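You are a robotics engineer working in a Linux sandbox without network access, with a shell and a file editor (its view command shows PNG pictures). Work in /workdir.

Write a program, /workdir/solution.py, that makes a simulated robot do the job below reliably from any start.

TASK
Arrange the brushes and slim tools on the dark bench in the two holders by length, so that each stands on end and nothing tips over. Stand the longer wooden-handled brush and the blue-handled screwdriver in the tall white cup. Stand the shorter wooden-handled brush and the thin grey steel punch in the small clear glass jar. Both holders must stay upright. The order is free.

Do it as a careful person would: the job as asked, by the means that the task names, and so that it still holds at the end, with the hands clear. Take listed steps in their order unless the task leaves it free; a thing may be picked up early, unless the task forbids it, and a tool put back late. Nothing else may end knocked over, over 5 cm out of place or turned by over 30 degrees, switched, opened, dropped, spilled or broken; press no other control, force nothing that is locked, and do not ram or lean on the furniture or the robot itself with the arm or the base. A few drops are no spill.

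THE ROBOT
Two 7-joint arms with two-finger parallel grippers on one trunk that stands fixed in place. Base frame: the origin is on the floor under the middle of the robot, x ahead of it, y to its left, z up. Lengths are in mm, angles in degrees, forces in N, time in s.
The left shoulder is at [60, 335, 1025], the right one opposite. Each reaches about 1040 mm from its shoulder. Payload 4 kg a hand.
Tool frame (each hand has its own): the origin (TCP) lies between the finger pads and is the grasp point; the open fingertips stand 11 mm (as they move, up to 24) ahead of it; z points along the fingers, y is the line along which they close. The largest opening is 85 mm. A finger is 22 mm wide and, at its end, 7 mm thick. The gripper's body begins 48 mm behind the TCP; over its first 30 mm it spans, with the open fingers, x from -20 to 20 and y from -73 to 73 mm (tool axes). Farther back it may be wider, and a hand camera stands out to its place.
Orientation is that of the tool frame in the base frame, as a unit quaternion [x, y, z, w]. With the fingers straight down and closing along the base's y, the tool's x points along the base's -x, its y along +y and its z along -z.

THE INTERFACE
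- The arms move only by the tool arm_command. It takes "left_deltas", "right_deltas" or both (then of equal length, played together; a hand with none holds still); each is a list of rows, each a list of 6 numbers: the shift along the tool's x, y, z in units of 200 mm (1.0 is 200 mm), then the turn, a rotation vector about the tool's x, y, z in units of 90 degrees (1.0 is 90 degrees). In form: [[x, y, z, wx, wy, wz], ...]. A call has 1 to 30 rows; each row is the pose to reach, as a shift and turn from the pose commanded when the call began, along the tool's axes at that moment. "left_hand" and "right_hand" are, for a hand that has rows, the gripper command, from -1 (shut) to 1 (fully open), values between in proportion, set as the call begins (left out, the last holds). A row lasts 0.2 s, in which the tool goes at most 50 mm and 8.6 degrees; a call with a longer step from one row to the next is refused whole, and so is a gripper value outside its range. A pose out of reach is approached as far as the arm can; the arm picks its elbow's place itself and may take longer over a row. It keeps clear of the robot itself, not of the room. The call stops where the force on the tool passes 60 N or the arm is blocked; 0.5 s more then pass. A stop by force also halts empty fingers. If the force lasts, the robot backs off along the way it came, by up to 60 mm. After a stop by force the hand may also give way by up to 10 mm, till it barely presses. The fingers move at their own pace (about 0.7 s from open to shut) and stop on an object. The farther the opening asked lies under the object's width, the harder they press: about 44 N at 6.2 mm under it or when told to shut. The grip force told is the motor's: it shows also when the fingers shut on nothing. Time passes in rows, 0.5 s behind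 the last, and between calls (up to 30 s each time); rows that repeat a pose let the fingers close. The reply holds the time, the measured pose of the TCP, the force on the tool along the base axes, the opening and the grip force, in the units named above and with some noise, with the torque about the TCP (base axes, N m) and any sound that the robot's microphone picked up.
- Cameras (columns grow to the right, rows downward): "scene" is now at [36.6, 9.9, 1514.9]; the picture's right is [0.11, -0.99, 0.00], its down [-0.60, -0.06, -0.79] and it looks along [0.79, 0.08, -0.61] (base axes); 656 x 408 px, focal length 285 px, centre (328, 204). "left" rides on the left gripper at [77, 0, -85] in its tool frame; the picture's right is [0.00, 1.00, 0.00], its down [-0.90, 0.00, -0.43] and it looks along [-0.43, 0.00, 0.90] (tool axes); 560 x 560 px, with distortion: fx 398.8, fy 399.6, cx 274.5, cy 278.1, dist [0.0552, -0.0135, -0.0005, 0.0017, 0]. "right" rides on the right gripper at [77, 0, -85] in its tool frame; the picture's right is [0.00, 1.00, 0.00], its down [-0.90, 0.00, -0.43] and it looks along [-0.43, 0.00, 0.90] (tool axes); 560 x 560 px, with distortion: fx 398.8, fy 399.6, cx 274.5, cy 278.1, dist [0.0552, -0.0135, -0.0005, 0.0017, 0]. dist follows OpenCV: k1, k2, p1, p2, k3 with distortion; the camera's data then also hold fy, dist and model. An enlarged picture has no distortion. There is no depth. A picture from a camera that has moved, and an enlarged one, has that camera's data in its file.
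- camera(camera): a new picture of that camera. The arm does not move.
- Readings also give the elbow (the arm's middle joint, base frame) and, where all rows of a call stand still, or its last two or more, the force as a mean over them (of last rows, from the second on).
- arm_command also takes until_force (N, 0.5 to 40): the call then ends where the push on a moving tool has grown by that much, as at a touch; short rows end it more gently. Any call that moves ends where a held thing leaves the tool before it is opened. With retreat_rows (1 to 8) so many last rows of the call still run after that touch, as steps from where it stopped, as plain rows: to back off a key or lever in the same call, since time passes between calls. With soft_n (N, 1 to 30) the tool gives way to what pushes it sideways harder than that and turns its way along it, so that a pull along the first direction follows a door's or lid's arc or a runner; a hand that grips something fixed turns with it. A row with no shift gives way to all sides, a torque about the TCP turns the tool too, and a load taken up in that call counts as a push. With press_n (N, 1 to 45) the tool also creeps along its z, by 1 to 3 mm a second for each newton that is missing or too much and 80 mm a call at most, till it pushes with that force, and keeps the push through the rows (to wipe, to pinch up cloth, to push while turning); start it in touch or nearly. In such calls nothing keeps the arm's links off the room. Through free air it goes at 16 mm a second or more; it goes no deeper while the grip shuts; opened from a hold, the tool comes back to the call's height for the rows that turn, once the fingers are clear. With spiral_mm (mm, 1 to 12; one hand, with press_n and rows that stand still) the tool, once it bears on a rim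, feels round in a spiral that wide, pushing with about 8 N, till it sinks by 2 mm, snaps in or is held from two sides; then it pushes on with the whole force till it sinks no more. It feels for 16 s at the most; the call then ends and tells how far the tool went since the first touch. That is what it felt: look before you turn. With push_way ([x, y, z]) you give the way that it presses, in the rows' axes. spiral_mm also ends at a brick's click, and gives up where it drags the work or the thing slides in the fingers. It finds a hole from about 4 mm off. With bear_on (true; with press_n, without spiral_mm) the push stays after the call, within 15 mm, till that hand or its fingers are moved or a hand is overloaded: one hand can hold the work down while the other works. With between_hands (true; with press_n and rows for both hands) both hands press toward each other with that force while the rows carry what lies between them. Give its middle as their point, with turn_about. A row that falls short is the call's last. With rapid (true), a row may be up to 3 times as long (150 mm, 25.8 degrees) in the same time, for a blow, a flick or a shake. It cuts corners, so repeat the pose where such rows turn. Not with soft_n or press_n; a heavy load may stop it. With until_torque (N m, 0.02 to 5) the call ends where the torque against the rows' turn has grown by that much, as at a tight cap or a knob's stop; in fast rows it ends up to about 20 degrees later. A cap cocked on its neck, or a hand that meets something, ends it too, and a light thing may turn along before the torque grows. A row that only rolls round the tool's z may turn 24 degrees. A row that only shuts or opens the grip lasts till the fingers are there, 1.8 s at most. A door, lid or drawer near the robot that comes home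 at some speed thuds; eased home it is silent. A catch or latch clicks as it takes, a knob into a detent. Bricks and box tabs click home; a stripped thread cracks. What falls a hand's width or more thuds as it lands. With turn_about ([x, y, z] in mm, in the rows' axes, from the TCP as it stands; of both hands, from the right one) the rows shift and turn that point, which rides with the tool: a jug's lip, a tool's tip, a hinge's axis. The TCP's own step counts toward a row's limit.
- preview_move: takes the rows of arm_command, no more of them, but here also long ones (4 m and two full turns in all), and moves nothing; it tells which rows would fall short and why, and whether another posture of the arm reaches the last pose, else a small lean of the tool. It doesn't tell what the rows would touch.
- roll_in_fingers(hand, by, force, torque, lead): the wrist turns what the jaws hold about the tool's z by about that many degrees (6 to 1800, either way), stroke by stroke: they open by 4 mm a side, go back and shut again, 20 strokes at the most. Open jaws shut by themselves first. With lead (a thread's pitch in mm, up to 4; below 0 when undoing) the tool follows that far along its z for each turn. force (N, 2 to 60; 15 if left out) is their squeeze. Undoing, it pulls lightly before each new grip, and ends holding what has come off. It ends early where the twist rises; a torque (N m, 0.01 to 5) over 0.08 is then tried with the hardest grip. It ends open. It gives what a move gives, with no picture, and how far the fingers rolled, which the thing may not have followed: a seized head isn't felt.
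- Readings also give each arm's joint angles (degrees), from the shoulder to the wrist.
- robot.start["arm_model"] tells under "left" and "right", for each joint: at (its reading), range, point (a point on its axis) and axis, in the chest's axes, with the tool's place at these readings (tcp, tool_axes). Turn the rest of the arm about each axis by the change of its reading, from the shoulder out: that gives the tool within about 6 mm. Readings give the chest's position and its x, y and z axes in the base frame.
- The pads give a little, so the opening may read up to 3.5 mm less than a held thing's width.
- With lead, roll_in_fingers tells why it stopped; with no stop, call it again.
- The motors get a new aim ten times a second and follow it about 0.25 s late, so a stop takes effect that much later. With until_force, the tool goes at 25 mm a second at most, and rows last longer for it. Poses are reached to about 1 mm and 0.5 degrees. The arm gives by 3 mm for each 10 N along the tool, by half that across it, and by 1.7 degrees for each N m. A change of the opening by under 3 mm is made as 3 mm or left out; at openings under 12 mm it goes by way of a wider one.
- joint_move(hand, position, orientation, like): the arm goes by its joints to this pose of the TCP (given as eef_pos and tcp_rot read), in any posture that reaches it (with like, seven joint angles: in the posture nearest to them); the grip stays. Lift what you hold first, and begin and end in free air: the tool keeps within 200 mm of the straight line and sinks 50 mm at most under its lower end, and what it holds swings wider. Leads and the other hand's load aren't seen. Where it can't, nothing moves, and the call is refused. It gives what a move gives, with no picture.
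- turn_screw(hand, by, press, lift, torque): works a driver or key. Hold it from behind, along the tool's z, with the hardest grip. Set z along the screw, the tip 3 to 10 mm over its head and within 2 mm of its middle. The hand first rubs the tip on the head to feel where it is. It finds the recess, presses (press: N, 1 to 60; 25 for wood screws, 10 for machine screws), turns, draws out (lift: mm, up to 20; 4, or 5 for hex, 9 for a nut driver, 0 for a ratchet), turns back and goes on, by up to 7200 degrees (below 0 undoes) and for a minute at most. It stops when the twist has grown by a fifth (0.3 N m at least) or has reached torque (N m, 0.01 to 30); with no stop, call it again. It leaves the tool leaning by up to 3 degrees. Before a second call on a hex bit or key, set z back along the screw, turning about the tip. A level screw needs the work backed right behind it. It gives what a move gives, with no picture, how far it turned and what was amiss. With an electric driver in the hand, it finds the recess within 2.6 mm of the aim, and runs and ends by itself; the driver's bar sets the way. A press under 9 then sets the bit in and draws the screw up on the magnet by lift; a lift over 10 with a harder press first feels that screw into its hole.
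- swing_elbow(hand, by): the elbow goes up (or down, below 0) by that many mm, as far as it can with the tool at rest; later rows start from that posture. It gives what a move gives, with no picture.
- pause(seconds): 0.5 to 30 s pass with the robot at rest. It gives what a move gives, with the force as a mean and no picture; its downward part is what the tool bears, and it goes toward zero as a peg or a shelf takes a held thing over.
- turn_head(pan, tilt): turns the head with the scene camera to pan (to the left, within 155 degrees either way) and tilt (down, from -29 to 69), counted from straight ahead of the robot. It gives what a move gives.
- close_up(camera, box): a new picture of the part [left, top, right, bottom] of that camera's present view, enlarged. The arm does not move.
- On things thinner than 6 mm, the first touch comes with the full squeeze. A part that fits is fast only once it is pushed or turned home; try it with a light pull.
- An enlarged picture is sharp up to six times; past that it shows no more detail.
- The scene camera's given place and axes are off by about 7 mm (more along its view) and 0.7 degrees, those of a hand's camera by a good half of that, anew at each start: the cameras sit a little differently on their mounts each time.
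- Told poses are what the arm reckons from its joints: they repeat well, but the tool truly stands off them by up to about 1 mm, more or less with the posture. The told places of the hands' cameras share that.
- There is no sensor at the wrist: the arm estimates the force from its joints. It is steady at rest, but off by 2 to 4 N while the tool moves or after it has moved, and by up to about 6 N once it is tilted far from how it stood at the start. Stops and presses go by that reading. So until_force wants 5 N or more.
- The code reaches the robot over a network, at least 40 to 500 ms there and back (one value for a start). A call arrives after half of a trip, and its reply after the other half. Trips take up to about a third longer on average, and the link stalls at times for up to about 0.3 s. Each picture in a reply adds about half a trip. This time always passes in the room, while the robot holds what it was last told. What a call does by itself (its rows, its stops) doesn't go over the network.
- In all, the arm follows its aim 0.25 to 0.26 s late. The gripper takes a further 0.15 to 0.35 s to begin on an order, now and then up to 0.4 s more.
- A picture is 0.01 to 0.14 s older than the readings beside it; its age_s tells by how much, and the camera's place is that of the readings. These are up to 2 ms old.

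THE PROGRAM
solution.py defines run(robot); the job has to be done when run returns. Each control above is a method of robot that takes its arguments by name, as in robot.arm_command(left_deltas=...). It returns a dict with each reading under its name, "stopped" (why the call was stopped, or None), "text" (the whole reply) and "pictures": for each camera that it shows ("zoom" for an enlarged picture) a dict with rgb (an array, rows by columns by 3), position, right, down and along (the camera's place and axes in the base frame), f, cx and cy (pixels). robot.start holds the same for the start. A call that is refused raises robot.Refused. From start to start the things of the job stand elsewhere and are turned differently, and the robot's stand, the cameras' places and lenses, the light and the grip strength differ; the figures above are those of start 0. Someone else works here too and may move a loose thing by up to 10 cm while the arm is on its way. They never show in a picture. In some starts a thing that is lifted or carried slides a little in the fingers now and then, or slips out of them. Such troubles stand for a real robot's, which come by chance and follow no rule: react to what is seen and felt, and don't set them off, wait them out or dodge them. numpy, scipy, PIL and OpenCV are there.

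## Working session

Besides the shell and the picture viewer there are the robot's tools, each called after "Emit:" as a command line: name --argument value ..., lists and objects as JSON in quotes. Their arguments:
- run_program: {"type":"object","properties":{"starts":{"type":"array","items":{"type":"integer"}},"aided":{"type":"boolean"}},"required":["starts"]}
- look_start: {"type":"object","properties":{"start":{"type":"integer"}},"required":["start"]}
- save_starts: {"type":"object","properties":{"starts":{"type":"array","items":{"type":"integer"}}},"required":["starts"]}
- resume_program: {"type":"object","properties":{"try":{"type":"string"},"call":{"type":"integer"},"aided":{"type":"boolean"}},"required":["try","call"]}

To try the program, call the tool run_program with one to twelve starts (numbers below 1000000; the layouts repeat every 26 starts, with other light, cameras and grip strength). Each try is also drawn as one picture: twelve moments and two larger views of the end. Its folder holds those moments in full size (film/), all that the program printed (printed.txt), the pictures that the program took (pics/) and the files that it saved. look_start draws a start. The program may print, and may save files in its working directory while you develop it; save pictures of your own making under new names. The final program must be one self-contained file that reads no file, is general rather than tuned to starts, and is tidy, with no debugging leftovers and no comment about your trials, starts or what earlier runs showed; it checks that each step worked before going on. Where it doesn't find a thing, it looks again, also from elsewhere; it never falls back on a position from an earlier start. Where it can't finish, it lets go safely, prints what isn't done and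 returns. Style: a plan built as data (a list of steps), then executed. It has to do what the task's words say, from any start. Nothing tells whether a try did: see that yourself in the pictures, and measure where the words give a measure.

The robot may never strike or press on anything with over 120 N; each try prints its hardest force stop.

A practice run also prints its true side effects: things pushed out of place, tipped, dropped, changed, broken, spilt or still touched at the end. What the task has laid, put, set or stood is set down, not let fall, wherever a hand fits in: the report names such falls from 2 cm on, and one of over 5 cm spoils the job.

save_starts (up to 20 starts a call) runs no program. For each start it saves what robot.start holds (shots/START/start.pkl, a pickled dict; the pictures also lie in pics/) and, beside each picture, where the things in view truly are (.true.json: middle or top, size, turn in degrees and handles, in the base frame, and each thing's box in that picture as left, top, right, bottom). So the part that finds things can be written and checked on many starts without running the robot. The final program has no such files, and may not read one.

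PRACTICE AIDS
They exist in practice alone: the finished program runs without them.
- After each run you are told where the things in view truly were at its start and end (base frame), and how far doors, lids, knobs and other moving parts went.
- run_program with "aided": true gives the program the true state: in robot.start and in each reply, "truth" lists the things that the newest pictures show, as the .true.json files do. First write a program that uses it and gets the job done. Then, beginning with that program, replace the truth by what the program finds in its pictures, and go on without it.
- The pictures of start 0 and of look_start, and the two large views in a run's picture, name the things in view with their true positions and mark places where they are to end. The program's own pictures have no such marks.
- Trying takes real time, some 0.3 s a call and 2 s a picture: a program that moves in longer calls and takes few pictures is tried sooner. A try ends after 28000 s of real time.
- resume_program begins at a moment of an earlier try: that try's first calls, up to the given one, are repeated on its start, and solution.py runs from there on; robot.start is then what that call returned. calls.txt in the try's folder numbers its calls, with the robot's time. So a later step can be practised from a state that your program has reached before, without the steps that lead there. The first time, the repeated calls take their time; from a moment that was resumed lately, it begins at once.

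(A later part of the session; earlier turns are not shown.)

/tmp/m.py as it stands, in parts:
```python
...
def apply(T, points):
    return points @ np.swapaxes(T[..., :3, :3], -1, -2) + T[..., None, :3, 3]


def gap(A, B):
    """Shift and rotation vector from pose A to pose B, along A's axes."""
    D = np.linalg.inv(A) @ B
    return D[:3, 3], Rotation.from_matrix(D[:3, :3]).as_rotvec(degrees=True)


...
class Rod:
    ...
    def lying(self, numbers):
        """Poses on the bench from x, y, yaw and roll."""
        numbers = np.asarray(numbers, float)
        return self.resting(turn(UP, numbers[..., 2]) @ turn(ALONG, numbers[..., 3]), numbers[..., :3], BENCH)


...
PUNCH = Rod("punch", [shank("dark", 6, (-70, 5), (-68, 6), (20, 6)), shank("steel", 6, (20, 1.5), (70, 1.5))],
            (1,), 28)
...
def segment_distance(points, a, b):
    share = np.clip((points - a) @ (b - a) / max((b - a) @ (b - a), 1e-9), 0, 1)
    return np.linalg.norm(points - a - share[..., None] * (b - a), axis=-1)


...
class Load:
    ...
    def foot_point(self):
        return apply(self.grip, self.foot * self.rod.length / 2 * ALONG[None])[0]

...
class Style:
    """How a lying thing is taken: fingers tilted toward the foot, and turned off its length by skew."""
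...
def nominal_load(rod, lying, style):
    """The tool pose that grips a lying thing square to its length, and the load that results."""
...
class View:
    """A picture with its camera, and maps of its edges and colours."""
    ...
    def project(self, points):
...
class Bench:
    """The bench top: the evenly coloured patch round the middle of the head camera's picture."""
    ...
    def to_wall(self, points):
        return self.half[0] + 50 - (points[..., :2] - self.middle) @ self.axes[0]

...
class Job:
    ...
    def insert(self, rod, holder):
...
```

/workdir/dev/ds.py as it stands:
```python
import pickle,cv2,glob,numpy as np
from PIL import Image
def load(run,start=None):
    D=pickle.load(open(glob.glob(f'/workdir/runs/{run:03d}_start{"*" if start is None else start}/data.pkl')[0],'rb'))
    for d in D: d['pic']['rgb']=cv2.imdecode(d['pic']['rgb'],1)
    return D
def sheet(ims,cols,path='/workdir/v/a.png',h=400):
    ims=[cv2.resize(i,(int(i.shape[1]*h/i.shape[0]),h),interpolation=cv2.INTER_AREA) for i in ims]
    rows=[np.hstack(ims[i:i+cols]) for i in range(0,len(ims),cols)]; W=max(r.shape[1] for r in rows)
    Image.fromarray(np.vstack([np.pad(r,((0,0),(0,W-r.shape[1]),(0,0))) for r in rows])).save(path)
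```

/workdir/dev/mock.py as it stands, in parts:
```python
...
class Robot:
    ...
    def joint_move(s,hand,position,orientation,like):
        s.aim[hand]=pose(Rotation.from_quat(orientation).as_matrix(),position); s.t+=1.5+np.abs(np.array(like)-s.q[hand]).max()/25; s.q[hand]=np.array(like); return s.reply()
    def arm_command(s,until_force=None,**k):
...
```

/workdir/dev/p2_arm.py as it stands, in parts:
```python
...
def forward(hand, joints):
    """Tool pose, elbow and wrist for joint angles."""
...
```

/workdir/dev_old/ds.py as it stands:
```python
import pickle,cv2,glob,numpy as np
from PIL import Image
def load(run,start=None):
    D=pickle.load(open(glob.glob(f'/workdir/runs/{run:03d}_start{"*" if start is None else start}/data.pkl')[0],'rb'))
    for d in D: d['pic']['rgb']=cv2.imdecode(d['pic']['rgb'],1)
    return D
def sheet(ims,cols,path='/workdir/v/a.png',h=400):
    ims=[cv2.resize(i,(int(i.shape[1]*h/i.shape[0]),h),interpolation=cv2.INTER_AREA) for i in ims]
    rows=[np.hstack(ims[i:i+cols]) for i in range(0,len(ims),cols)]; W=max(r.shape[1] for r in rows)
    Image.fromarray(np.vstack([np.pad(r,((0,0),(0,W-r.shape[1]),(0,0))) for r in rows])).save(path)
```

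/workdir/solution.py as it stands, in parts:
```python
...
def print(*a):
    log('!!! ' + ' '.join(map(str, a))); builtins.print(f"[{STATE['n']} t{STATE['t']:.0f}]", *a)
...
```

```bash
cd /workdir; grep -v '^[0-9]* t[0-9.]* \(joint\|arm_c\).*\] $' runs/012_start2/trace.txt | cut -c1-200 | sed -n '25,135p'
```

```text
== locate short brush
== search short brush
28 --- camera {'camera': 'left'}
      short brush q0.72 [604.3, 350.9, 872.0] yaw-81 el0 up1.0 ERR[0.3, 0.9, 0.0] dyaw0.5 tilt0 0.8s
      punch q0.35 [737.4, 477.7, 865.2] yaw-8 el0 up1.0 ERR[-0.6, -1.3, 0.2] dyaw0.2 tilt0 0.7s
== fetch short brush jar
== take Style(hand='left', foot=1, tilt=35, skew=0, middle=False) cost 0.3
31 --- camera {'camera': 'left'}
      short brush q0.65 [605.1, 348.1, 872.0] yaw-80 el0 up1.0 ERR[1.1, -1.9, 0.0] dyaw0.7 tilt0 0.9s
      punch q0.22 [615.5, 527.9, 865.2] yaw8 el0 up1.0 ERR[-122.5, 48.9, 0.2] dyaw16.0 tilt0 0.6s
34 --- camera {'camera': 'left'}
      short brush q0.70 [604.5, 348.2, 872.0] yaw-80 el0 up1.0 ERR[0.5, -1.8, 0.0] dyaw0.6 tilt0 0.9s
40 --- camera {'camera': 'left'}
      held short brush q0.68 [605.2, 348.6, 1002.5] yaw-80 el0 up1.0 ERR[0.2, -1.4, 0.5] dyaw0.5 tilt0 foot moved [-0.6, -0.3, -0.3] 0.3s
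== insert short brush jar
      insertion (np.float64(0.94), np.float64(12.0)) 0.0s
44 t102.4 joint l [697.8, 373.7, 1051.8] q[11, 37, -1, 64, 36, 71, -30] dq46 w0.0 F[-3.7, -1.4, 2.0] ['heard: thud', 'stopped (left hand): the held thing left the tool; the commanded pose is now the m
!!! insert 'short brush' 'jar': the short brush slipped out of the fingers
== withdraw 
== locate cup
== locate jar
== locate short brush
== search short brush
47 --- camera {'camera': 'left'}
      short brush q0.62 [729.5, 420.9, 868.0] yaw-35 el0 up-0.0 ERR[0.5, 0.9, 1.0] dyaw-0.1 tilt90 0.9s
      punch q0.44 [740.3, 483.2, 865.2] yaw2 el0 up1.0 ERR[0.3, -0.8, 0.2] dyaw-1.1 tilt0 0.6s
== fetch short brush jar
== take Style(hand='left', foot=1, tilt=30, skew=15, middle=True) cost 1.5
50 --- camera {'camera': 'left'}
      jar q0.27 [895.8, 271.6, 860.0] ERR[0.8, 1.6] 0.5s
      short brush q0.63 [730.8, 419.5, 868.0] yaw-35 el0 up-0.0 ERR[1.8, -0.5, 1.0] dyaw-0.0 tilt90 0.9s
      punch q0.59 [741.5, 484.1, 865.2] yaw3 el0 up1.0 ERR[1.5, 0.1, 0.2] dyaw0.2 tilt0 0.6s
53 --- camera {'camera': 'left'}
      short brush q0.55 [730.2, 419.3, 868.0] yaw-35 el0 up-0.0 ERR[1.2, -0.7, 1.0] dyaw-0.1 tilt90 1.1s
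      punch q0.15 [740.5, 480.8, 865.2] yaw3 el0 up1.0 ERR[0.5, -3.2, 0.2] dyaw-0.3 tilt0 0.7s
59 --- camera {'camera': 'left'}
      held short brush q0.73 [731.6, 419.2, 995.9] yaw-19 el1 up-0.0 ERR[0.6, -0.8, -1.1] dyaw-0.4 tilt89 foot moved [-1.0, -1.4, 0.9] 0.4s
== lay short brush
63 t145.6 arm_c l [783.2, 399.7, 890.5] q[-16, 50, -4, 65, -24, 45, 59] rows28 w11.9 F[-3.0, 1.3, 2.9] ["stopped in row 14 (left hand): the force on the tool changed by as much as was asked; the comma
== locate short brush
== search short brush
68 --- camera {'camera': 'left'}
      short brush q0.62 [791.3, 389.6, 868.0] yaw-30 el0 up-0.0 ERR[1.3, -0.4, 1.0] dyaw-0.1 tilt90 1.0s
      punch q0.44 [742.0, 481.5, 865.2] yaw2 el0 up1.0 ERR[2.0, -2.5, 0.2] dyaw-0.9 tilt0 0.6s
== take Style(hand='left', foot=1, tilt=27, skew=0, middle=False) cost 0.7
70 --- camera {'camera': 'left'}
      jar q0.19 [896.2, 270.3, 860.0] ERR[1.2, 0.3] 0.5s
      short brush q0.67 [791.1, 389.6, 868.0] yaw-30 el0 up0.0 ERR[1.1, -0.4, 1.0] dyaw-0.1 tilt90 0.8s
      punch q0.56 [741.9, 481.2, 865.2] yaw2 el0 up1.0 ERR[1.9, -2.8, 0.2] dyaw-0.7 tilt0 0.6s
73 --- camera {'camera': 'left'}
      short brush q0.63 [790.8, 389.3, 868.0] yaw-30 el0 up-0.0 ERR[0.8, -0.7, 1.0] dyaw-0.1 tilt90 1.0s
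      punch q0.35 [741.8, 480.4, 865.2] yaw3 el0 up1.0 ERR[1.8, -3.6, 0.2] dyaw-0.2 tilt0 0.6s
79 --- camera {'camera': 'left'}
      held short brush q0.67 [791.4, 389.2, 997.1] yaw-30 el-1 up0.0 ERR[1.4, -1.8, -0.9] dyaw0.6 tilt90 foot moved [-0.2, 0.1, 1.3] 0.4s
== insert short brush jar
      insertion (np.float64(0.74), np.float64(12.2)) 0.1s
82 --- camera {'camera': 'left'}
      held short brush q0.70 [816.3, 264.7, 1039.7] yaw-33 el31 up-0.2 ERR[1.3, -1.3, -0.3] dyaw-0.2 tilt104 foot moved [-0.2, -0.1, 0.5] 0.4s
      jar q0.45 [895.0, 270.3, 860.0] ERR[0.0, 0.3] 0.5s
      long brush q0.48 [745.3, -201.7, 875.0] yaw-12 el0 up1.0 ERR[0.3, 1.3, 0.0] dyaw2.5 tilt0 0.8s
      screwdriver q0.34 [651.3, 71.1, 872.1] yaw94 el0 up1.0 ERR[3.3, 0.1, 0.1] dyaw-0.2 tilt0 0.8s
      insertion (np.float64(0.63), np.float64(12.2)) 0.1s
86 --- camera {'camera': 'left'}
      held short brush q0.62 [863.5, 294.6, 1030.6] yaw-34 el-87 up-0.0 ERR[-1.5, -1.4, -3.4] dyaw-11.4 tilt91 foot moved [-4.4, -0.6, 7.1] 0.4s
      insertion (np.float64(0.23), np.float64(12.2)) 0.1s
88 --- camera {'camera': 'left'}
      held short brush q0.62 [860.7, 297.5, 1029.2] yaw86 elnan up-0.0 ERR[-1.3, -1.5, -3.8] dyaw-25.7 tilt90 foot moved [0.1, 0.0, 0.2] 0.4s
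      may_be_there True
91 --- camera {'camera': 'left'}
      may_be_there True
94 t214.0 arm_c l [896.0, 307.4, 986.8] q[-15, 61, 0, 46, -64, 56, -101] rows28 w24.1 F[-3.0, 3.6, 2.7] ["stopped in row 16 (left hand): the force on the tool changed by as much as was asked; the comm
== confirm jar
== locate jar
== search jar
101 --- camera {'camera': 'left'}
      jar q0.38 [898.2, 273.0, 860.0] ERR[1.2, -0.0] 0.6s
      standing short brush q0.59 [893.4, 268.9, 929.7] yaw49 el-79 up-0.2 ERR[1.4, -0.1, -0.3] dyaw0.1 tilt101 0.9s
      punch q0.25 [709.1, 372.3, 865.2] yaw-121 el0 up1.0 ERR[-30.9, -111.7, 0.2] dyaw-124.2 tilt0 0.5s
== locate punch
== fetch punch jar
== take Style(hand='left', foot=1, tilt=35, skew=0, middle=False) cost 1.9
106 --- camera {'camera': 'left'}
      jar q0.18 [909.3, 418.7, 860.0] ERR[12.3, 145.7] 0.4s
      punch q0.59 [741.5, 484.9, 865.2] yaw3 el0 up1.0 ERR[1.5, 0.9, 0.2] dyaw0.1 tilt0 0.5s
109 --- camera {'camera': 'left'}
      punch q0.57 [740.4, 484.1, 865.2] yaw3 el0 up1.0 ERR[0.4, 0.1, 0.2] dyaw0.2 tilt0 0.7s
111 t258.5 arm_c l [683.1, 480.5, 884.5] q[-2, 38, 24, 100, 110, -24, -106] rows22 w29.9 F[-3.8, 1.6, 3.9] ["stopped in row 19 (left hand): the force on the tool changed by as much as was asked; the c
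115 --- camera {'camera': 'left'}
      held punch q0.57 [739.7, 485.6, 995.3] yaw4 el1 up1.0 ERR[-0.3, 0.6, -1.7] dyaw-0.0 tilt0 foot moved [1.0, -1.8, -2.1] 0.2s
== insert punch jar
      insertion (np.float64(2.37), np.float64(4.7)) 0.1s
118 --- camera {'camera': 'left'}
      held punch q0.66 [904.5, 355.2, 1031.7] yaw-53 el24 up0.9 ERR[0.5, -0.8, -1.3] dyaw-0.0 tilt28 foot moved [-0.2, 0.6, 0.7] 0.2s
      jar q0.30 [898.7, 271.6, 860.0] ERR[1.7, -1.4] 0.5s
      insertion (np.float64(1.94), np.float64(4.7)) 0.1s
123 --- camera {'camera': 'left'}
      held punch q0.68 [856.2, 310.9, 1034.2] yaw-34 el-88 up-0.0 ERR[0.2, -2.1, -2.8] dyaw-2.4 tilt93 foot moved [-1.6, 0.1, 2.9] 0.2s
      insertion (np.float64(1.55), np.float64(4.7)) 0.1s
125 --- camera {'camera': 'left'}
      held punch q0.68 [855.8, 311.0, 1034.3] yaw-53 el-90 up-0.0 ERR[0.8, -2.0, -2.7] dyaw-19.8 tilt92 foot moved [-0.0, -0.0, 0.1] 0.2s
      may_be_there True
128 --- camera {'camera': 'left'}
      may_be_there False
!!! insert 'punch' 'jar': the jar seems to have moved
== withdraw 
== insert punch jar
      insertion (np.float64(1.54), np.float64(4.7)) 0.1s
135 --- camera {'camera': 'left'}
      held punch q0.63 [905.8, 353.2, 1030.1] yaw-53 el23 up0.9 ERR[0.8, -0.8, -1.9] dyaw0.3 tilt23 foot moved [-0.0, -0.4, -0.5] 0.2s
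      jar q0.31 [898.8, 271.9, 860.0] ERR[1.8, -1.1] 0.5s
      insertion (np.float64(1.94), np.float64(4.7)) 0.1s
```

```bash
cd /workdir; cat dev/p1_shapes.py dev/p2_arm.py > solution.py; cat >> solution.py <<'EOF'
def run(robot):
    h='left'; q0=np.array(robot.start['left_joint angles']); p0=list(robot.start['left_eef_pos']); o0=list(robot.start['left_tcp_rot'])
    def go(q,like=True):
        q=np.array(q,float); T=forward(h,q)[0]
        try:
            r=robot.joint_move(hand=h,position=T[:3,3].tolist(),orientation=Rotation.from_matrix(T[:3,:3]).as_quat().tolist(),**({'like':q.tolist()} if like else {}))
            print(q,like,'->',r['left_joint angles'],r['stopped'])
            try: r=robot.joint_move(hand=h,position=p0,orientation=o0,like=q0.tolist()); print('     back',r['left_joint angles'])
            except robot.Refused as e: print('     back refused',e)
        except robot.Refused as e: print(q,like,'refused',e)
    for q6 in (3,-3,6,-6,10,-10,15,25): go([18,34,1,75,73,q6,-45])
    go([18,34,1,75,73,3,-45],False)
    go([-2,25,4,89,107,0,-58]); go([-2,25,4,89,107,20,-58]); go([38,43,0,60,40,38,-32])
EOF
```

```text
(no output)
```

Emit:
resume_program --try "012_start6" --call 87

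```text
start 6: the program ran to its end; ended at 213 s after 14 calls; force stops 0; side effects: punch is still touched; picture: runs/013_start6/film.png
truly, at the start (base frame, mm): paste brush middle [585.0, 106.0, 872.0], turned -147.0 degrees; catch jar middle [836.0, -143.0, 905.0], turned -57.0 degrees; pin punch middle [514.0, 282.0, 865.0], turned -64.0 degrees; brass brush middle [747.0, -442.0, 875.0], turned 112.0 degrees; condensate cup middle [962.0, -292.0, 935.0], turned -127.0 degrees; screwdriver middle [497.0, -167.0, 872.0], turned 67.0 degrees
truly, at the end (base frame, mm): paste brush middle [842.0, -131.0, 929.0], turned 65.0 degrees; catch jar middle [836.0, -143.0, 905.0], turned -57.0 degrees; pin punch middle [795.0, 182.0, 1120.0], turned -58.0 degrees; brass brush middle [747.0, -442.0, 875.0], turned 112.0 degrees; condensate cup middle [962.0, -292.0, 935.0], turned -127.0 degrees; screwdriver middle [497.0, -167.0, 872.0], turned 67.0 degrees; frost tester middle [870.0, 211.0, 869.0], turned 0.0 degrees
[ 18.  34.   1.  75.  73.   3. -45.] True refused it found no way there; nothing moved
[ 18.  34.   1.  75.  73.  -3. -45.] True refused it found no way there; nothing moved
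[ 18.  34.   1.  75.  73.   6. -45.] True refused it found no way there; nothing moved
[ 18.  34.   1.  75.  73.  -6. -45.] True refused it found no way there; nothing moved
[ 18.  34.   1.  75.  73.  10. -45.] True refused it found no way there; nothing moved
[ 18.  34.   1.  75.  73. -10. -45.] True -> [19.2, 33.8, 4.1, 75.5, 73.0, -11.9, -46.1] None
     back [-1.1, 25.1, 4.9, 89.5, 106.0, -33.2, -58.1]
[ 18.  34.   1.  75.  73.  15. -45.] True refused it found no way there; nothing moved
[ 18.  34.   1.  75.  73.  25. -45.] True refused it found no way there; nothing moved
[ 18.  34.   1.  75.  73.   3. -45.] False refused it found no way there; nothing moved
[ -2.  25.   4.  89. 107.   0. -58.] True -> [-2.7, 24.9, 4.1, 89.0, 106.1, -0.7, -56.9] None
     back [-1.9, 25.1, 3.7, 89.5, 106.1, -32.8, -57.7]
[ -2.  25.   4.  89. 107.  20. -58.] True refused it found no way there; nothing moved
[ 38.  43.   0.  60.  40.  38. -32.] True refused it found no way there; nothing moved
```

```bash
cd /workdir; cat > /tmp/a.py <<'EOF'
import pickle,sys; sys.path.insert(0,'/tmp')
from m import *
R=pickle.load(open('/workdir/runs/012_start6/replies.pkl','rb'))
c,k,r=[x for x in R if x[0]=='camera'][0]
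p=dict(r['pictures']['scene']); p['rgb']=cv2.imdecode(p['rgb'],1)
b=Bench(View(p)); print(b.middle,b.half,b.axes)
rod=PUNCH; ly=rod.lying([514,282,-64,0]); load=nominal_load(rod,ly,Style('left',1,35))[2]
for q,ok in [([18,34,1,75,73,q6,-45],q6==-10) for q6 in (-10,-6,-3,3,6,15,25)]+[([-2,25,4,89,107,0,-58],1),([-2,25,4,89,107,20,-58],0),([38,43,0,60,40,38,-32],0),([-4,32,2,80,59,-2,-12],0),([-2,25,4,89,107,-33,-58],1),([-53, 13, -5, 92, 76, 2, -33],1),([-57, 11, 6, 86, 54, 32, -26],1)]:
    T,e,w=forward('left',np.array(q,float)); tip=apply(T,load.foot_point()[None])[0]
    print(q,bool(ok),'tcp',T[:3,3].round(),'tip',tip.round(),'wall tcp',b.to_wall(T[:3,3]).round(),'tip',b.to_wall(tip).round())
EOF
python /tmp/a.py
```

```text
[ 724. -264.] [308. 824.] [[ 1.0000000e+00 -1.2246468e-16]
 [-6.1232340e-17 -1.0000000e+00]]
[18, 34, 1, 75, 73, -10, -45] True tcp [ 833.   41. 1187.] tip [ 914.  -45. 1241.] wall tcp 249.0 tip 168.0
[18, 34, 1, 75, 73, -6, -45] False tcp [ 840.   60. 1180.] tip [ 926.  -21. 1231.] wall tcp 242.0 tip 156.0
[18, 34, 1, 75, 73, -3, -45] False tcp [ 845.   75. 1175.] tip [ 935.   -3. 1224.] wall tcp 237.0 tip 147.0
[18, 34, 1, 75, 73, 3, -45] False tcp [ 851.  105. 1167.] tip [ 949.   34. 1211.] wall tcp 231.0 tip 133.0
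[18, 34, 1, 75, 73, 6, -45] False tcp [ 853.  121. 1163.] tip [ 955.   54. 1205.] wall tcp 229.0 tip 127.0
[18, 34, 1, 75, 73, 15, -45] False tcp [ 854.  169. 1153.] tip [ 966.  114. 1188.] wall tcp 228.0 tip 116.0
[18, 34, 1, 75, 73, 25, -45] False tcp [ 847.  222. 1145.] tip [ 967.  184. 1174.] wall tcp 235.0 tip 115.0
[-2, 25, 4, 89, 107, 0, -58] True tcp [ 804.  405. 1153.] tip [ 918.  346. 1169.] wall tcp 278.0 tip 164.0
[-2, 25, 4, 89, 107, 20, -58] False tcp [ 790.  504. 1192.] tip [ 915.  479. 1214.] wall tcp 292.0 tip 167.0
[38, 43, 0, 60, 40, 38, -32] False tcp [ 764.  -60. 1065.] tip [ 883. -110. 1072.] wall tcp 318.0 tip 199.0
[-4, 32, 2, 80, 59, -2, -12] False tcp [ 861.  403. 1153.] tip [ 972.  344. 1179.] wall tcp 221.0 tip 110.0
[-2, 25, 4, 89, 107, -33, -58] True tcp [ 755.  238. 1124.] tip [ 830.  136. 1144.] wall tcp 327.0 tip 252.0
[-53, 13, -5, 92, 76, 2, -33] True tcp [ 513.  864. 1271.] tip [ 629.  905. 1312.] wall tcp 569.0 tip 453.0
[-57, 11, 6, 86, 54, 32, -26] True tcp [ 238.  964. 1275.] tip [ 291. 1078. 1306.] wall tcp 844.0 tip 791.0
```

View /workdir/runs/012_start6/pics/009_scene.png

```text
The path /workdir/runs/012_start6/pics/009_scene.png does not exist. Please provide a valid path.
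```

```bash
cd /workdir; ls runs/012_start6/pics | head -12; cat > /tmp/b.py <<'EOF'
import pickle,sys; sys.path.insert(0,'/tmp')
from m import *
from PIL import Image
R=pickle.load(open('/workdir/runs/012_start6/replies.pkl','rb'))
c,k,r=[x for x in R if x[0]=='camera'][0]
p=dict(r['pictures']['scene']); p['rgb']=cv2.imdecode(p['rgb'],1)
v=View(p); im=cv2.resize(p['rgb'],None,fx=2,fy=2,interpolation=cv2.INTER_CUBIC)
for x,col in ((1082,(255,0,0)),(1032,(0,255,0))):
  for y in range(-600,901,100):
    for z in (860,1200):
        u=v.project(np.array([[x,y,z]],float))[0]*2+.5; cv2.circle(im,tuple(u.astype(int)),3,col,-1)
Image.fromarray(im).save('/workdir/v/a.png')
EOF
python /tmp/b.py
```

```text
000_left.json
000_left.png
000_right.json
000_right.png
000_scene.json
000_scene.png
013_scene.json
013_scene.png
014_zoom.json
014_zoom.png
015_zoom.json
015_zoom.png
```

View /workdir/v/a.png

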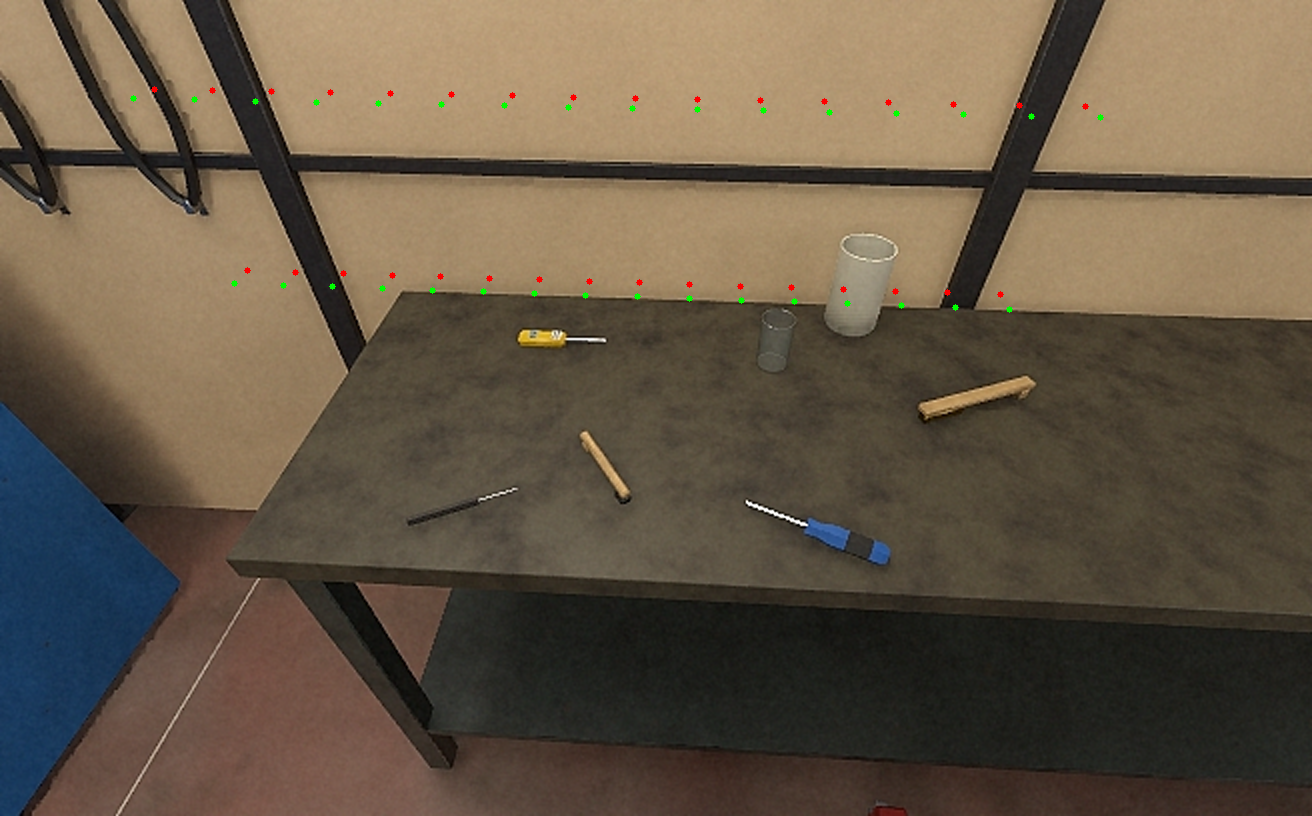

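```bash
cd /workdir; cat dev/p1_shapes.py dev/p2_arm.py dev/p4_plan.py > solution.py; cat >> solution.py <<'EOF'
def run(robot):
    h='left'; load=nominal_load(PUNCH,PUNCH.lying([514,282,-64,0]),Style('left',1,35))[2]
    def go(q,like=True):
        q=np.array(q,float); T=forward(h,q)[0]; s=f"{q} tcp{T[:3,3].round()} tip{apply(T,load.foot_point()[None])[0].round()}"
        try:
            r=robot.joint_move(hand=h,position=T[:3,3].tolist(),orientation=Rotation.from_matrix(T[:3,:3]).as_quat().tolist(),**({'like':q.tolist()} if like else {}))
            print(s,'->',r['left_joint angles'],r['stopped'])
        except robot.Refused as e: print(s,'REFUSED')
    print('no crossing, toward the wall')
    for q2,q4 in ((30,78),(35,68),(38,60),(42,52)): go([-2,q2,4,q4,107,-33,-58])
    go([-2,25,4,89,107,-33,-58])
    print('crossing, far from the wall')
    go([-2,5,4,105,107,-33,-58]); go([-2,5,4,105,107,20,-58]); go([-2,5,4,105,107,50,-58]); go([-2,5,4,105,107,-33,-58])
EOF
```

```text
(no output)
```

Emit:
resume_program --try "012_start6" --call 87

```text
start 6: the program ran to its end; ended at 211 s after 9 calls; force stops 0; side effects: punch is still touched; picture: runs/014_start6/film.png
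truly, at the start (base frame, mm): paste brush middle [585.0, 106.0, 872.0], turned -147.0 degrees; catch jar middle [836.0, -143.0, 905.0], turned -57.0 degrees; pin punch middle [514.0, 282.0, 865.0], turned -64.0 degrees; brass brush middle [747.0, -442.0, 875.0], turned 112.0 degrees; condensate cup middle [962.0, -292.0, 935.0], turned -127.0 degrees; screwdriver middle [497.0, -167.0, 872.0], turned 67.0 degrees
truly, at the end (base frame, mm): paste brush middle [842.0, -131.0, 929.0], turned 65.0 degrees; catch jar middle [836.0, -143.0, 905.0], turned -57.0 degrees; pin punch middle [674.0, 187.0, 1205.0], turned -59.0 degrees; brass brush middle [747.0, -442.0, 875.0], turned 112.0 degrees; condensate cup middle [962.0, -292.0, 935.0], turned -127.0 degrees; screwdriver middle [497.0, -167.0, 872.0], turned 67.0 degrees; frost tester middle [870.0, 211.0, 869.0], turned 0.0 degrees
no crossing, toward the wall
[ -2.  30.   4.  78. 107. -33. -58.] tcp[ 813.  240. 1160.] tip[ 886.  137. 1187.] -> [-2.3, 30.0, 4.5, 77.5, 107.6, -33.9, -58.5] None
[ -2.  35.   4.  68. 107. -33. -58.] tcp[ 861.  241. 1187.] tip[ 931.  136. 1218.] -> [-2.1, 34.9, 4.7, 67.9, 106.7, -33.7, -57.9] None
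[ -2.  38.   4.  60. 107. -33. -58.] tcp[ 892.  240. 1222.] tip[ 958.  134. 1258.] -> [-2.2, 38.1, 5.0, 59.8, 106.2, -34.2, -57.5] None
[ -2.  42.   4.  52. 107. -33. -58.] tcp[ 922.  238. 1242.] tip[ 985.  132. 1281.] -> [-2.0, 41.9, 5.2, 52.2, 105.7, -33.8, -57.3] None
[ -2.  25.   4.  89. 107. -33. -58.] tcp[ 755.  238. 1124.] tip[ 830.  136. 1144.] -> [-1.7, 25.0, 5.8, 89.0, 105.9, -34.6, -57.0] None
crossing, far from the wall
[ -2.   5.   4. 105. 107. -33. -58.] tcp[ 633.  232. 1201.] tip[ 707.  130. 1228.] -> [-1.3, 4.9, 5.9, 104.9, 107.2, -34.4, -58.0] None
[ -2.   5.   4. 105. 107.  20. -58.] tcp[ 662.  498. 1267.] tip[ 785.  474. 1298.] REFUSED
[ -2.   5.   4. 105. 107.  50. -58.] tcp[ 576.  615. 1335.] tip[ 693.  641. 1383.] REFUSED
[ -2.   5.   4. 105. 107. -33. -58.] tcp[ 633.  232. 1201.] tip[ 707.  130. 1228.] -> [-1.4, 5.0, 6.0, 104.8, 107.2, -34.5, -57.9] None
```

```bash
cd /workdir; cat > /tmp/a.py <<'EOF'
import pickle,sys,glob; sys.path.insert(0,'/tmp')
from m import *
for f in sorted(glob.glob('/workdir/runs/01[12]_start*/replies.pkl')):
    R=pickle.load(open(f,'rb')); last=R[0][2]; big=[]
    for i,(c,k,r) in enumerate(R):
        if c=='joint_move':
            h=k['hand']; q0=np.array(last[h+'_joint angles']); loaded=last[h+'_gripper_force']>10
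            A=forward(h,q0)[0]; B=forward(h,np.array(k['like']))[0]; s,w=gap(A,B)
            if loaded: big.append(round(np.linalg.norm(w)))
            if q0[5]*k['like'][5]<0 or abs(k['like'][5])<15:
                if not (isinstance(r,str) and i>92): print(f[14:25],i,'LOAD' if loaded else '    ',q0.round(),np.round(k['like']),'rot',np.linalg.norm(w).round(),'REFUSED' if isinstance(r,str) else np.round(r[h+'_joint angles']))
        if not isinstance(r,str) and 't' in r and 'left_width' in r: last=r
    print(big[:30])
EOF
python /tmp/a.py
```

```text
011_start1/ 81      [-16.  38. -13.  69. -43.  24.  43.] [-19.  36. -23.  76. -89. -10.  88.] rot 24.0 [-19.  36. -22.  75. -91. -10.  90.]
011_start1/ 110      [ 20.  47. -18.  47. -80. -48. -70.] [ -6.  37. -14.  54. -61. -12. -52.] rot 41.0 [ -6.  37. -13.  54. -60. -11. -54.]
011_start1/ 111      [ -6.  37. -13.  54. -60. -11. -54.] [-32.  26.  -9.  61. -41.  25. -35.] rot 45.0 [-33.  27.  -9.  61. -41.  26. -34.]
[70, 0, 56, 57, 56, 56, 55, 55, 24, 0, 0, 44, 39, 39, 41, 0, 49, 49, 49, 50, 0, 32, 37, 56, 56, 56]
012_start0/ 140      [  9.  30.   0.  66.  69.  16. -44.] [  6.  25.  -1.  83. 105. -18. -68.] rot 35.0 [  5.  24.  -1.  83. 105. -19. -67.]
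012_start0/ 179      [  -5.   43.    2.   56.  136.  -49. -119.] [-25.  34.   2.  61. 102. -12. -89.] rot 56.0 [-25.  34.   2.  60. 103. -13. -90.]
012_start0/ 180      [-25.  34.   2.  60. 103. -13. -90.] [-45.  25.   1.  66.  68.  25. -60.] rot 55.0 [-46.  25.   1.  65.  67.  24. -58.]
[0, 21, 20, 63, 63, 63, 14, 55, 51, 0, 63, 63, 63, 21, 20, 72, 67, 0, 9, 0, 14, 15, 0, 83, 81, 0]
012_start2/ 103      [-4. 41.  8. 59. 16. 34.  0.] [ -0.  37.  18.  69.  56.   9. -44.] rot 22.0 [ -1.  37.  17.  69.  54.   9. -42.]
012_start2/ 104      [ -1.  37.  17.  69.  54.   9. -42.] [  4.  33.  28.  79.  94. -16. -88.] rot 17.0 [  3.  33.  27.  80.  94. -15. -86.]
012_start2/ 158      [  3.  42.  11.  53. 106. -18. -97.] [-26.  30.   7.  61.  71.  21. -65.] rot 65.0 [-27.  31.   6.  60.  69.  21. -63.]
[0, 57, 49, 47, 32, 11, 20, 18, 56, 56, 56, 3, 31, 31, 55, 55, 55, 0, 2, 55, 55, 55, 0, 55, 55, 55, 0, 52, 49, 21]
[0, 54, 54, 54, 54, 0, 41, 0, 31, 30, 42, 0, 48, 58, 58, 59, 0, 25, 20, 55, 55, 55, 0]
012_start4/ 163      [ 16.  33.  -7.  56. -33.  48.  24.] [ 23.  28. -12.  71. -66.  14.  46.] rot 24.0 [ 21.  28. -14.  71. -66.  14.  48.]
012_start4/ 164      [ 21.  28. -14.  71. -66.  14.  48.] [ 29.  24. -19.  86. -98. -20.  68.] rot 23.0 [ 28.  24. -20.  87. -96. -20.  67.]
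012_start4/ 202      [ -15.   22.  -36.   79. -117.  -35.  102.] [-32.  17. -27.  78. -88.  -2.  76.] rot 23.0 [-32.  18. -26.  77. -96.  -2.  84.]
012_start4/ 203      [-32.  18. -26.  77. -96.  -2.  84.] [-50.  14. -18.  78. -59.  31.  51.] rot 12.0 [-49.  14. -16.  76. -59.  32.  51.]
[70, 57, 0, 0, 37, 0, 0, 92, 68, 28, 50, 51, 50, 51, 2, 70, 68, 66, 0, 30, 0, 0, 87, 86, 21, 0]
012_start5/ 24      [ 34.  33. -23.  66. -32.  35.  44.] [ 37.  32. -27.  72. -67.   0.  60.] rot 33.0 [ 35.  32. -30.  72. -61.  -1.  56.]
012_start5/ 38 LOAD [  31.   33.  -32.   86. -116.  -39.  100.] [  27.   33.  -20.   88. -104.   -7.  112.] rot 27.0 [  27.   33.  -18.   88. -108.   -6.  116.]
012_start5/ 39 LOAD [  27.   33.  -18.   88. -108.   -6.  116.] [ 21.  34. -10.  89. -90.  24. 122.] rot 27.0 [ 20.  34. -11.  90. -90.  25. 123.]
[26, 27, 27, 26, 63, 63, 63, 49, 49, 50, 36, 63, 36, 0, 53, 53, 53, 53, 22, 0]
012_start6/ 30      [-34.  16.  -4.  79. -54.  31.  32.] [-10.  20.  -8.  81. -80.  -4.  47.] rot 13.0 [-11.  20.  -9.  81. -77.  -3.  44.]
012_start6/ 57      [  23.   45.  -23.   68. -114.  -25.  -72.] [ -4.  36. -17.  70. -85.   6. -54.] rot 45.0 [ -5.  36. -17.  70. -85.   6. -54.]
012_start6/ 73      [-57.  11.   6.  86.  54.  32. -26.] [-46.  12.   3.  93.  84.   0. -43.] rot 45.0 [-53.  13.  -5.  92.  76.   2. -33.]
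012_start6/ 74      [-53.  13.  -5.  92.  76.   2. -33.] [-35.  14.   1.  99. 112. -32. -58.] rot 49.0 [-36.  14.   2.  98. 112. -33. -57.]
012_start6/ 88 LOAD [ -2.  25.   4.  89. 107. -33. -58.] [ 18.  34.   1.  75.  73.   3. -45.] rot 21.0 REFUSED
012_start6/ 89 LOAD [ -2.  25.   4.  89. 107. -33. -58.] [ 18.  34.   2.  75.  73.   2. -45.] rot 21.0 REFUSED
012_start6/ 90 LOAD [ -2.  25.   4.  89. 107. -33. -58.] [ 18.  34.   2.  75.  73.   2. -45.] rot 21.0 REFUSED
012_start6/ 91 LOAD [ -2.  25.   4.  89. 107. -33. -58.] [ -4.  32.   2.  80.  59.  -2. -12.] rot 33.0 REFUSED
012_start6/ 92 LOAD [ -2.  25.   4.  89. 107. -33. -58.] [ -4.  32.   2.  80.  59.  -2. -12.] rot 33.0 REFUSED
[41, 60, 61, 61, 36, 21, 21, 21, 33, 33, 33, 33, 33, 33, 33, 33, 33, 33, 33, 33, 33, 33, 33, 33, 33, 33, 33, 33, 33, 33]
```

```bash
cd /workdir; cat dev/p1_shapes.py dev/p2_arm.py dev/p4_plan.py > solution.py; cat >> solution.py <<'EOF'
def run(robot):
    h='left'; load=nominal_load(PUNCH,PUNCH.lying([514,282,-64,0]),Style('left',1,35))[2]
    def go(q,like=True):
        q=np.array(q,float); T=forward(h,q)[0]; s=f"{q} tcp{T[:3,3].round()}"
        try:
            r=robot.joint_move(hand=h,position=T[:3,3].tolist(),orientation=Rotation.from_matrix(T[:3,:3]).as_quat().tolist(),**({'like':q.tolist()} if like else {}))
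            print(s,'->',r['left_joint angles'],r['stopped'],r['t'])
        except robot.Refused as e: print(s,'REFUSED')
    A=[-2,25,4,89,107,-33,-58]
    print('small steps')
    for q6 in (-20,-8,8,20,35): go([-2,25,4,89,107,q6,-58])
    go(A); 
    print('other big moves without crossing')
    go([-30,25,4,89,107,-33,-58]); go(A); go([20,25,4,89,107,-33,-58]); go(A); go([-2,25,4,89,107,-80,-58]); go(A);  go([-2,25,4,89,60,-33,-58]); go(A)
    print('again'); go([-2,25,4,89,107,20,-58]); go(A)
    print('dropped')
    robot.arm_command(left_deltas=[[0]*6]*5,left_hand=0)
    go([-2,25,4,89,107,20,-58]); go(A); go([18,34,1,75,73,3,-45]); go(A)
EOF
```

```text
(no output)
```

Emit:
resume_program --try "012_start6" --call 87

```text
start 6: the program ran to its end; ended at 224 s after 21 calls; force stops 0; side effects: punch on the floor; punch was dropped, not set down; picture: runs/015_start6/film.png
truly, at the start (base frame, mm): paste brush middle [585.0, 106.0, 872.0], turned -147.0 degrees; catch jar middle [836.0, -143.0, 905.0], turned -57.0 degrees; pin punch middle [514.0, 282.0, 865.0], turned -64.0 degrees; brass brush middle [747.0, -442.0, 875.0], turned 112.0 degrees; condensate cup middle [962.0, -292.0, 935.0], turned -127.0 degrees; screwdriver middle [497.0, -167.0, 872.0], turned 67.0 degrees
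truly, at the end (base frame, mm): paste brush middle [842.0, -131.0, 929.0], turned 65.0 degrees; catch jar middle [836.0, -143.0, 905.0], turned -57.0 degrees; pin punch middle [426.0, 1049.0, 5.0], turned 28.0 degrees; brass brush middle [747.0, -442.0, 875.0], turned 112.0 degrees; condensate cup middle [962.0, -292.0, 935.0], turned -127.0 degrees; screwdriver middle [497.0, -167.0, 872.0], turned 67.0 degrees; frost tester middle [870.0, 211.0, 869.0], turned 0.0 degrees
small steps
[ -2.  25.   4.  89. 107. -20. -58.] tcp[ 785.  302. 1130.] -> [-0.6, 24.9, 7.0, 88.9, 106.3, -21.6, -57.8] None 201.4
[ -2.  25.   4.  89. 107.  -8. -58.] tcp[ 801.  363. 1142.] -> [-3.5, 24.9, 3.0, 89.0, 107.1, -8.4, -57.2] None 203.0
[ -2.  25.   4.  89. 107.   8. -58.] tcp[ 803.  445. 1167.] -> [-4.2, 25.0, 2.0, 88.7, 105.9, 8.0, -56.1] None 204.7
[ -2.  25.   4.  89. 107.  20. -58.] tcp[ 790.  504. 1192.] -> [-3.4, 25.0, 3.1, 89.0, 108.1, 19.7, -58.6] None 206.2
[ -2.  25.   4.  89. 107.  35. -58.] tcp[ 758.  568. 1228.] -> [-2.6, 25.1, 4.0, 88.8, 107.2, 34.6, -57.9] None 207.9
[ -2.  25.   4.  89. 107. -33. -58.] tcp[ 755.  238. 1124.] REFUSED
other big moves without crossing
[-30.  25.   4.  89. 107. -33. -58.] tcp[ 719.  576. 1124.] REFUSED
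[ -2.  25.   4.  89. 107. -33. -58.] tcp[ 755.  238. 1124.] REFUSED
[ 20.  25.   4.  89. 107. -33. -58.] tcp[ 668.  -15. 1124.] REFUSED
[ -2.  25.   4.  89. 107. -33. -58.] tcp[ 755.  238. 1124.] REFUSED
[ -2.  25.   4.  89. 107. -80. -58.] tcp[ 564.   87. 1167.] REFUSED
[ -2.  25.   4.  89. 107. -33. -58.] tcp[ 755.  238. 1124.] REFUSED
[ -2.  25.   4.  89.  60. -33. -58.] tcp[ 808.  255. 1246.] REFUSED
[ -2.  25.   4.  89. 107. -33. -58.] tcp[ 755.  238. 1124.] REFUSED
again
[ -2.  25.   4.  89. 107.  20. -58.] tcp[ 790.  504. 1192.] -> [-3.4, 24.9, 3.1, 88.8, 106.9, 19.5, -57.4] None 211.8
[ -2.  25.   4.  89. 107. -33. -58.] tcp[ 755.  238. 1124.] REFUSED
dropped
[ -2.  25.   4.  89. 107.  20. -58.] tcp[ 790.  504. 1192.] -> [-3.3, 24.9, 3.1, 88.8, 106.9, 19.6, -57.4] None 215.1
[ -2.  25.   4.  89. 107. -33. -58.] tcp[ 755.  238. 1124.] -> [-2.9, 24.8, 3.5, 89.0, 107.4, -33.2, -58.1] None 218.7
[ 18.  34.   1.  75.  73.   3. -45.] tcp[ 851.  105. 1167.] -> [16.2, 33.8, -0.9, 75.3, 74.2, 3.0, -45.2] None 221.5
[ -2.  25.   4.  89. 107. -33. -58.] tcp[ 755.  238. 1124.] -> [-2.1, 24.8, 5.0, 89.2, 106.1, -33.8, -57.0] None 224.3
```

```bash
cd /workdir; cat > /tmp/a.py <<'EOF'
import pickle,sys,glob; sys.path.insert(0,'/tmp')
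from m import *
R=pickle.load(open('/workdir/runs/012_start2/replies.pkl','rb'))
for i in (41,42,43,44):
    c,k,r=R[i]; print(i,c,np.round(k.get('like',0)),r['left_joint angles'],r['left_eef_pos'],np.round(k.get('position',0)),r['t'])
q0=np.array(R[43][2]['left_joint angles']); q1=np.array(R[44][1]['like']); q=np.array(R[44][2]['left_joint angles'])
print('shares',(q-q0)/(q1-q0))
a,b,p=np.array(R[43][2]['left_eef_pos']),np.array(R[44][1]['position']),np.array(R[44][2]['left_eef_pos'])
print('off line',segment_distance(p,a,b),'share',(p-a)@(b-a)/((b-a)@(b-a)))
P=forward('left',np.linspace(q0,q1,200))[0][:,:3,3]; d=np.linalg.norm(P-forward('left',q)[0][:3,3],axis=1); print('off joint path',d.min(),d.argmin()/200, 'max sag',segment_distance(P,P[0],P[-1]).max())
print(R[44][2]['text'])
EOF
python /tmp/a.py; grep -n "held thing left" runs/010_start*/trace.txt | cut -c1-200
```

```text
41 joint_move [-27.  37.  -0.  54. -34. 100. 104.] [-27.8, 37.0, -1.3, 52.8, -33.1, 100.0, 104.2] [594.4, 412.9, 1109.3] [ 595.  413. 1109.] 92.6
42 joint_move [-9. 37. -0. 58. -1. 88. 44.] [-9.5, 37.2, -0.1, 57.9, -1.4, 87.7, 44.9] [606.3, 412.0, 1022.4] [ 606.  412. 1023.] 96.6
43 joint_move [  9.  38.  -0.  63.  31.  76. -16.] [9.4, 37.6, 1.6, 62.9, 30.5, 75.0, -15.4] [672.7, 394.8, 1035.1] [ 673.  395. 1036.] 100.4
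44 joint_move [ 27.  38.  -0.  67.  64.  64. -77.] [10.9, 36.6, -1.1, 64.2, 36.4, 70.8, -30.4] [697.8, 373.7, 1051.8] [ 764.  257. 1118.] 102.4
shares [ 0.08549385 -1.29356399  1.6875      0.3149683   0.17636084  0.38095592
  0.24432863]
off line 9.25338746701208 share 0.19303715469638486
off joint path 0.98124242133547 0.25 max sag 13.529603097663768
t: 102.4
left_eef_pos: [697.8, 373.7, 1051.8]
left_tcp_rot: [0.95, 0.074, 0.173, -0.251]
left_wrist_force: [-3.7, -1.4, 2.0]
left_moment: [0.09, -0.54, -0.31]
left_width: 0.0
left_gripper_force: 34.1
left_joint angles: [10.9, 36.6, -1.1, 64.2, 36.4, 70.8, -30.4]
left_elbow: [307.0, 287.9, 1363.0]
right_eef_pos: [91.3, -688.5, 1178.0]
right_tcp_rot: [0.737, -0.676, -0.001, 0.002]
right_wrist_force: [2.2, 0.3, -1.9]
right_moment: [-0.01, 0.53, 0.04]
right_width: 85.3
right_gripper_force: 0.0
right_joint angles: [-80.0, 6.4, 6.0, 75.4, -0.4, 98.1, 0.9]
right_elbow: [63.0, -378.0, 1443.0]
chest position: [0.2, 0.2, 1024.8]
chest axes: [[1.0, 0.0, 0.0], [0.0, 1.0, 0.0], [0.0, 0.0, 1.0]]
head pan, tilt: [10.7, 36.4]
heard: thud
stopped (left hand): the held thing left the tool; the commanded pose is now the measured one
runs/010_start10/trace.txt:75:139.6 arm_command left [624.1, 352.3, 911.1] e[ -0.3   0.7 -15.6] q[2.0, 46.2, 1.5, 62.4, 6.0, 78.6, -137.5] ez1316 w0.0 gf16.6 F[-0.1, -1.8, -0.2] ['stopped in row 4 (le
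runs/010_start7/trace.txt:112:194.8 joint_move left [699.7, 388.6, 1031.0] e[  4.  -29.8 -10.8] q[10.6, 49.0, 9.5, 40.4, 20.5, 90.6, -66.4] dq26 ez1300 w0.0 gf23.2 F[0.8, 2.0, -0.4] ['heard: thud', 's
```

```bash
cd /workdir; grep -E "^(7[4-9]|8[0-9]|9[0-9]) " runs/012_start2/trace.txt | cut -c1-150; cat > /tmp/sheet.py <<'EOF'
import pickle,sys,cv2,numpy as np; sys.path.insert(0,'/workdir/dev')
from ds import sheet
R=pickle.load(open(f'/workdir/runs/{sys.argv[1]}/replies.pkl','rb'))
ims=[]
for i in map(int,sys.argv[2:]):
    im=cv2.imdecode(list(R[i][2]['pictures'].values())[0]['rgb'],1).copy(); cv2.putText(im,str(i),(8,30),0,1,(255,255,0),2); ims.append(im)
sheet(ims,3 if len(ims)>4 else 2,h=500 if len(ims)>4 else 560)
EOF
cp /tmp/sheet.py dev/sheet.py; python dev/sheet.py 012_start2 82 86 88 91 101 128
```

```text
74 t169.4 arm_c l [740.3, 418.5, 895.1] q[-18, 46, -4, 71, -22, 46, 59] rows8 w42.0 F[-2.5, 0.8, 2.2] 
75 t171.1 arm_c l [740.4, 418.6, 889.3] q[-18, 47, -4, 72, -22, 45, 60] rows5 w42.0 F[-3.5, 1.3, 2.2] 
76 t172.8 arm_c l [740.4, 418.7, 889.3] q[-18, 47, -4, 72, -22, 45, 60] rows3 w24.1 F[-3.5, 1.5, 2.3] 
77 t174.4 arm_c l [740.3, 418.8, 929.9] q[-18, 44, -4, 69, -22, 50, 57] rows5 w24.1 F[-1.8, 2.0, -2.3] 
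78 t176.1 arm_c l [740.0, 418.8, 1019.5] q[-17, 40, -2, 59, -20, 63, 52] rows5 w24.1 F[-2.6, 1.3, 0.5] 
79 --- camera {'camera': 'left'}
80 t179.1 joint l [745.9, 340.3, 1010.2] q[-19, 42, -2, 67, -44, 61, 70] dq1 w24.1 F[-2.4, 3.7, -1.4] 
81 t181.2 joint l [768.0, 303.4, 1027.4] q[-20, 44, -2, 75, -70, 58, 91] dq2 w24.1 F[-4.3, 4.0, 0.6] 
82 --- camera {'camera': 'left'}
83 t188.7 joint l [794.2, 312.5, 1044.8] q[-19, 44, -2, 71, -68, 56, 30] dq1 w24.1 F[-1.8, 3.4, 1.0] 
84 t192.5 joint l [819.7, 312.7, 1065.3] q[-17, 44, 0, 67, -68, 54, -29] dq1 w24.1 F[-3.4, 4.4, 1.9] 
85 t196.4 joint l [843.4, 311.4, 1089.8] q[-15, 44, 0, 64, -68, 51, -89] dq1 w24.1 F[-3.9, 3.6, 0.0] 
86 --- camera {'camera': 'left'}
87 t198.3 joint l [843.4, 312.4, 1090.4] q[-14, 44, 1, 60, -63, 53, -95] dq1 w24.1 F[-3.3, 3.5, 0.6] 
88 --- camera {'camera': 'left'}
89 t200.4 arm_c l [877.8, 284.1, 1090.3] q[-10, 48, 3, 52, -61, 52, -102] rows4 w24.1 F[-4.1, 2.9, 0.2] 
90 t203.7 arm_c l [878.0, 284.1, 1043.6] q[-11, 50, 0, 56, -63, 48, -95] rows13 w24.1 F[-4.3, 2.6, 1.9] 
91 --- camera {'camera': 'left'}
92 t207.3 arm_c l [877.8, 284.1, 997.6] q[-12, 53, -2, 60, -66, 45, -88] rows13 w24.1 F[-2.8, 3.8, 1.3] 
93 t210.2 arm_c l [896.0, 307.1, 993.4] q[-14, 60, 0, 45, -64, 56, -102] rows11 w24.1 F[-3.6, 3.1, 1.1] 
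94 t214.0 arm_c l [896.0, 307.4, 986.8] q[-15, 61, 0, 46, -64, 56, -101] rows28 w24.1 F[-3.0, 3.6, 2.7] ["stopped in row 16 (left hand): the force on 
95 t215.7 arm_c l [896.0, 307.5, 986.8] q[-15, 61, 0, 46, -64, 56, -101] rows3 w33.6 F[-3.3, 3.9, 1.3] 
96 t218.5 arm_c l [854.4, 350.2, 1034.5] q[-19, 54, 0, 52, -63, 60, -101] rows11 w33.6 F[-3.6, 3.1, 1.2] 
97 t222.0 joint l [838.9, 329.8, 1030.8] q[-16, 51, -2, 51, -48, 60, -53] dq2 w33.6 F[-3.8, 1.9, 0.4] 
98 t225.3 joint l [828.2, 315.8, 1036.7] q[-12, 48, -1, 49, -36, 60, -5] dq1 w33.6 F[-2.1, 2.1, -0.3] 
99 t228.7 joint l [821.5, 311.9, 1055.1] q[-8, 45, -2, 48, -21, 59, 42] dq2 w33.6 F[-2.3, 1.9, -0.2] 
```

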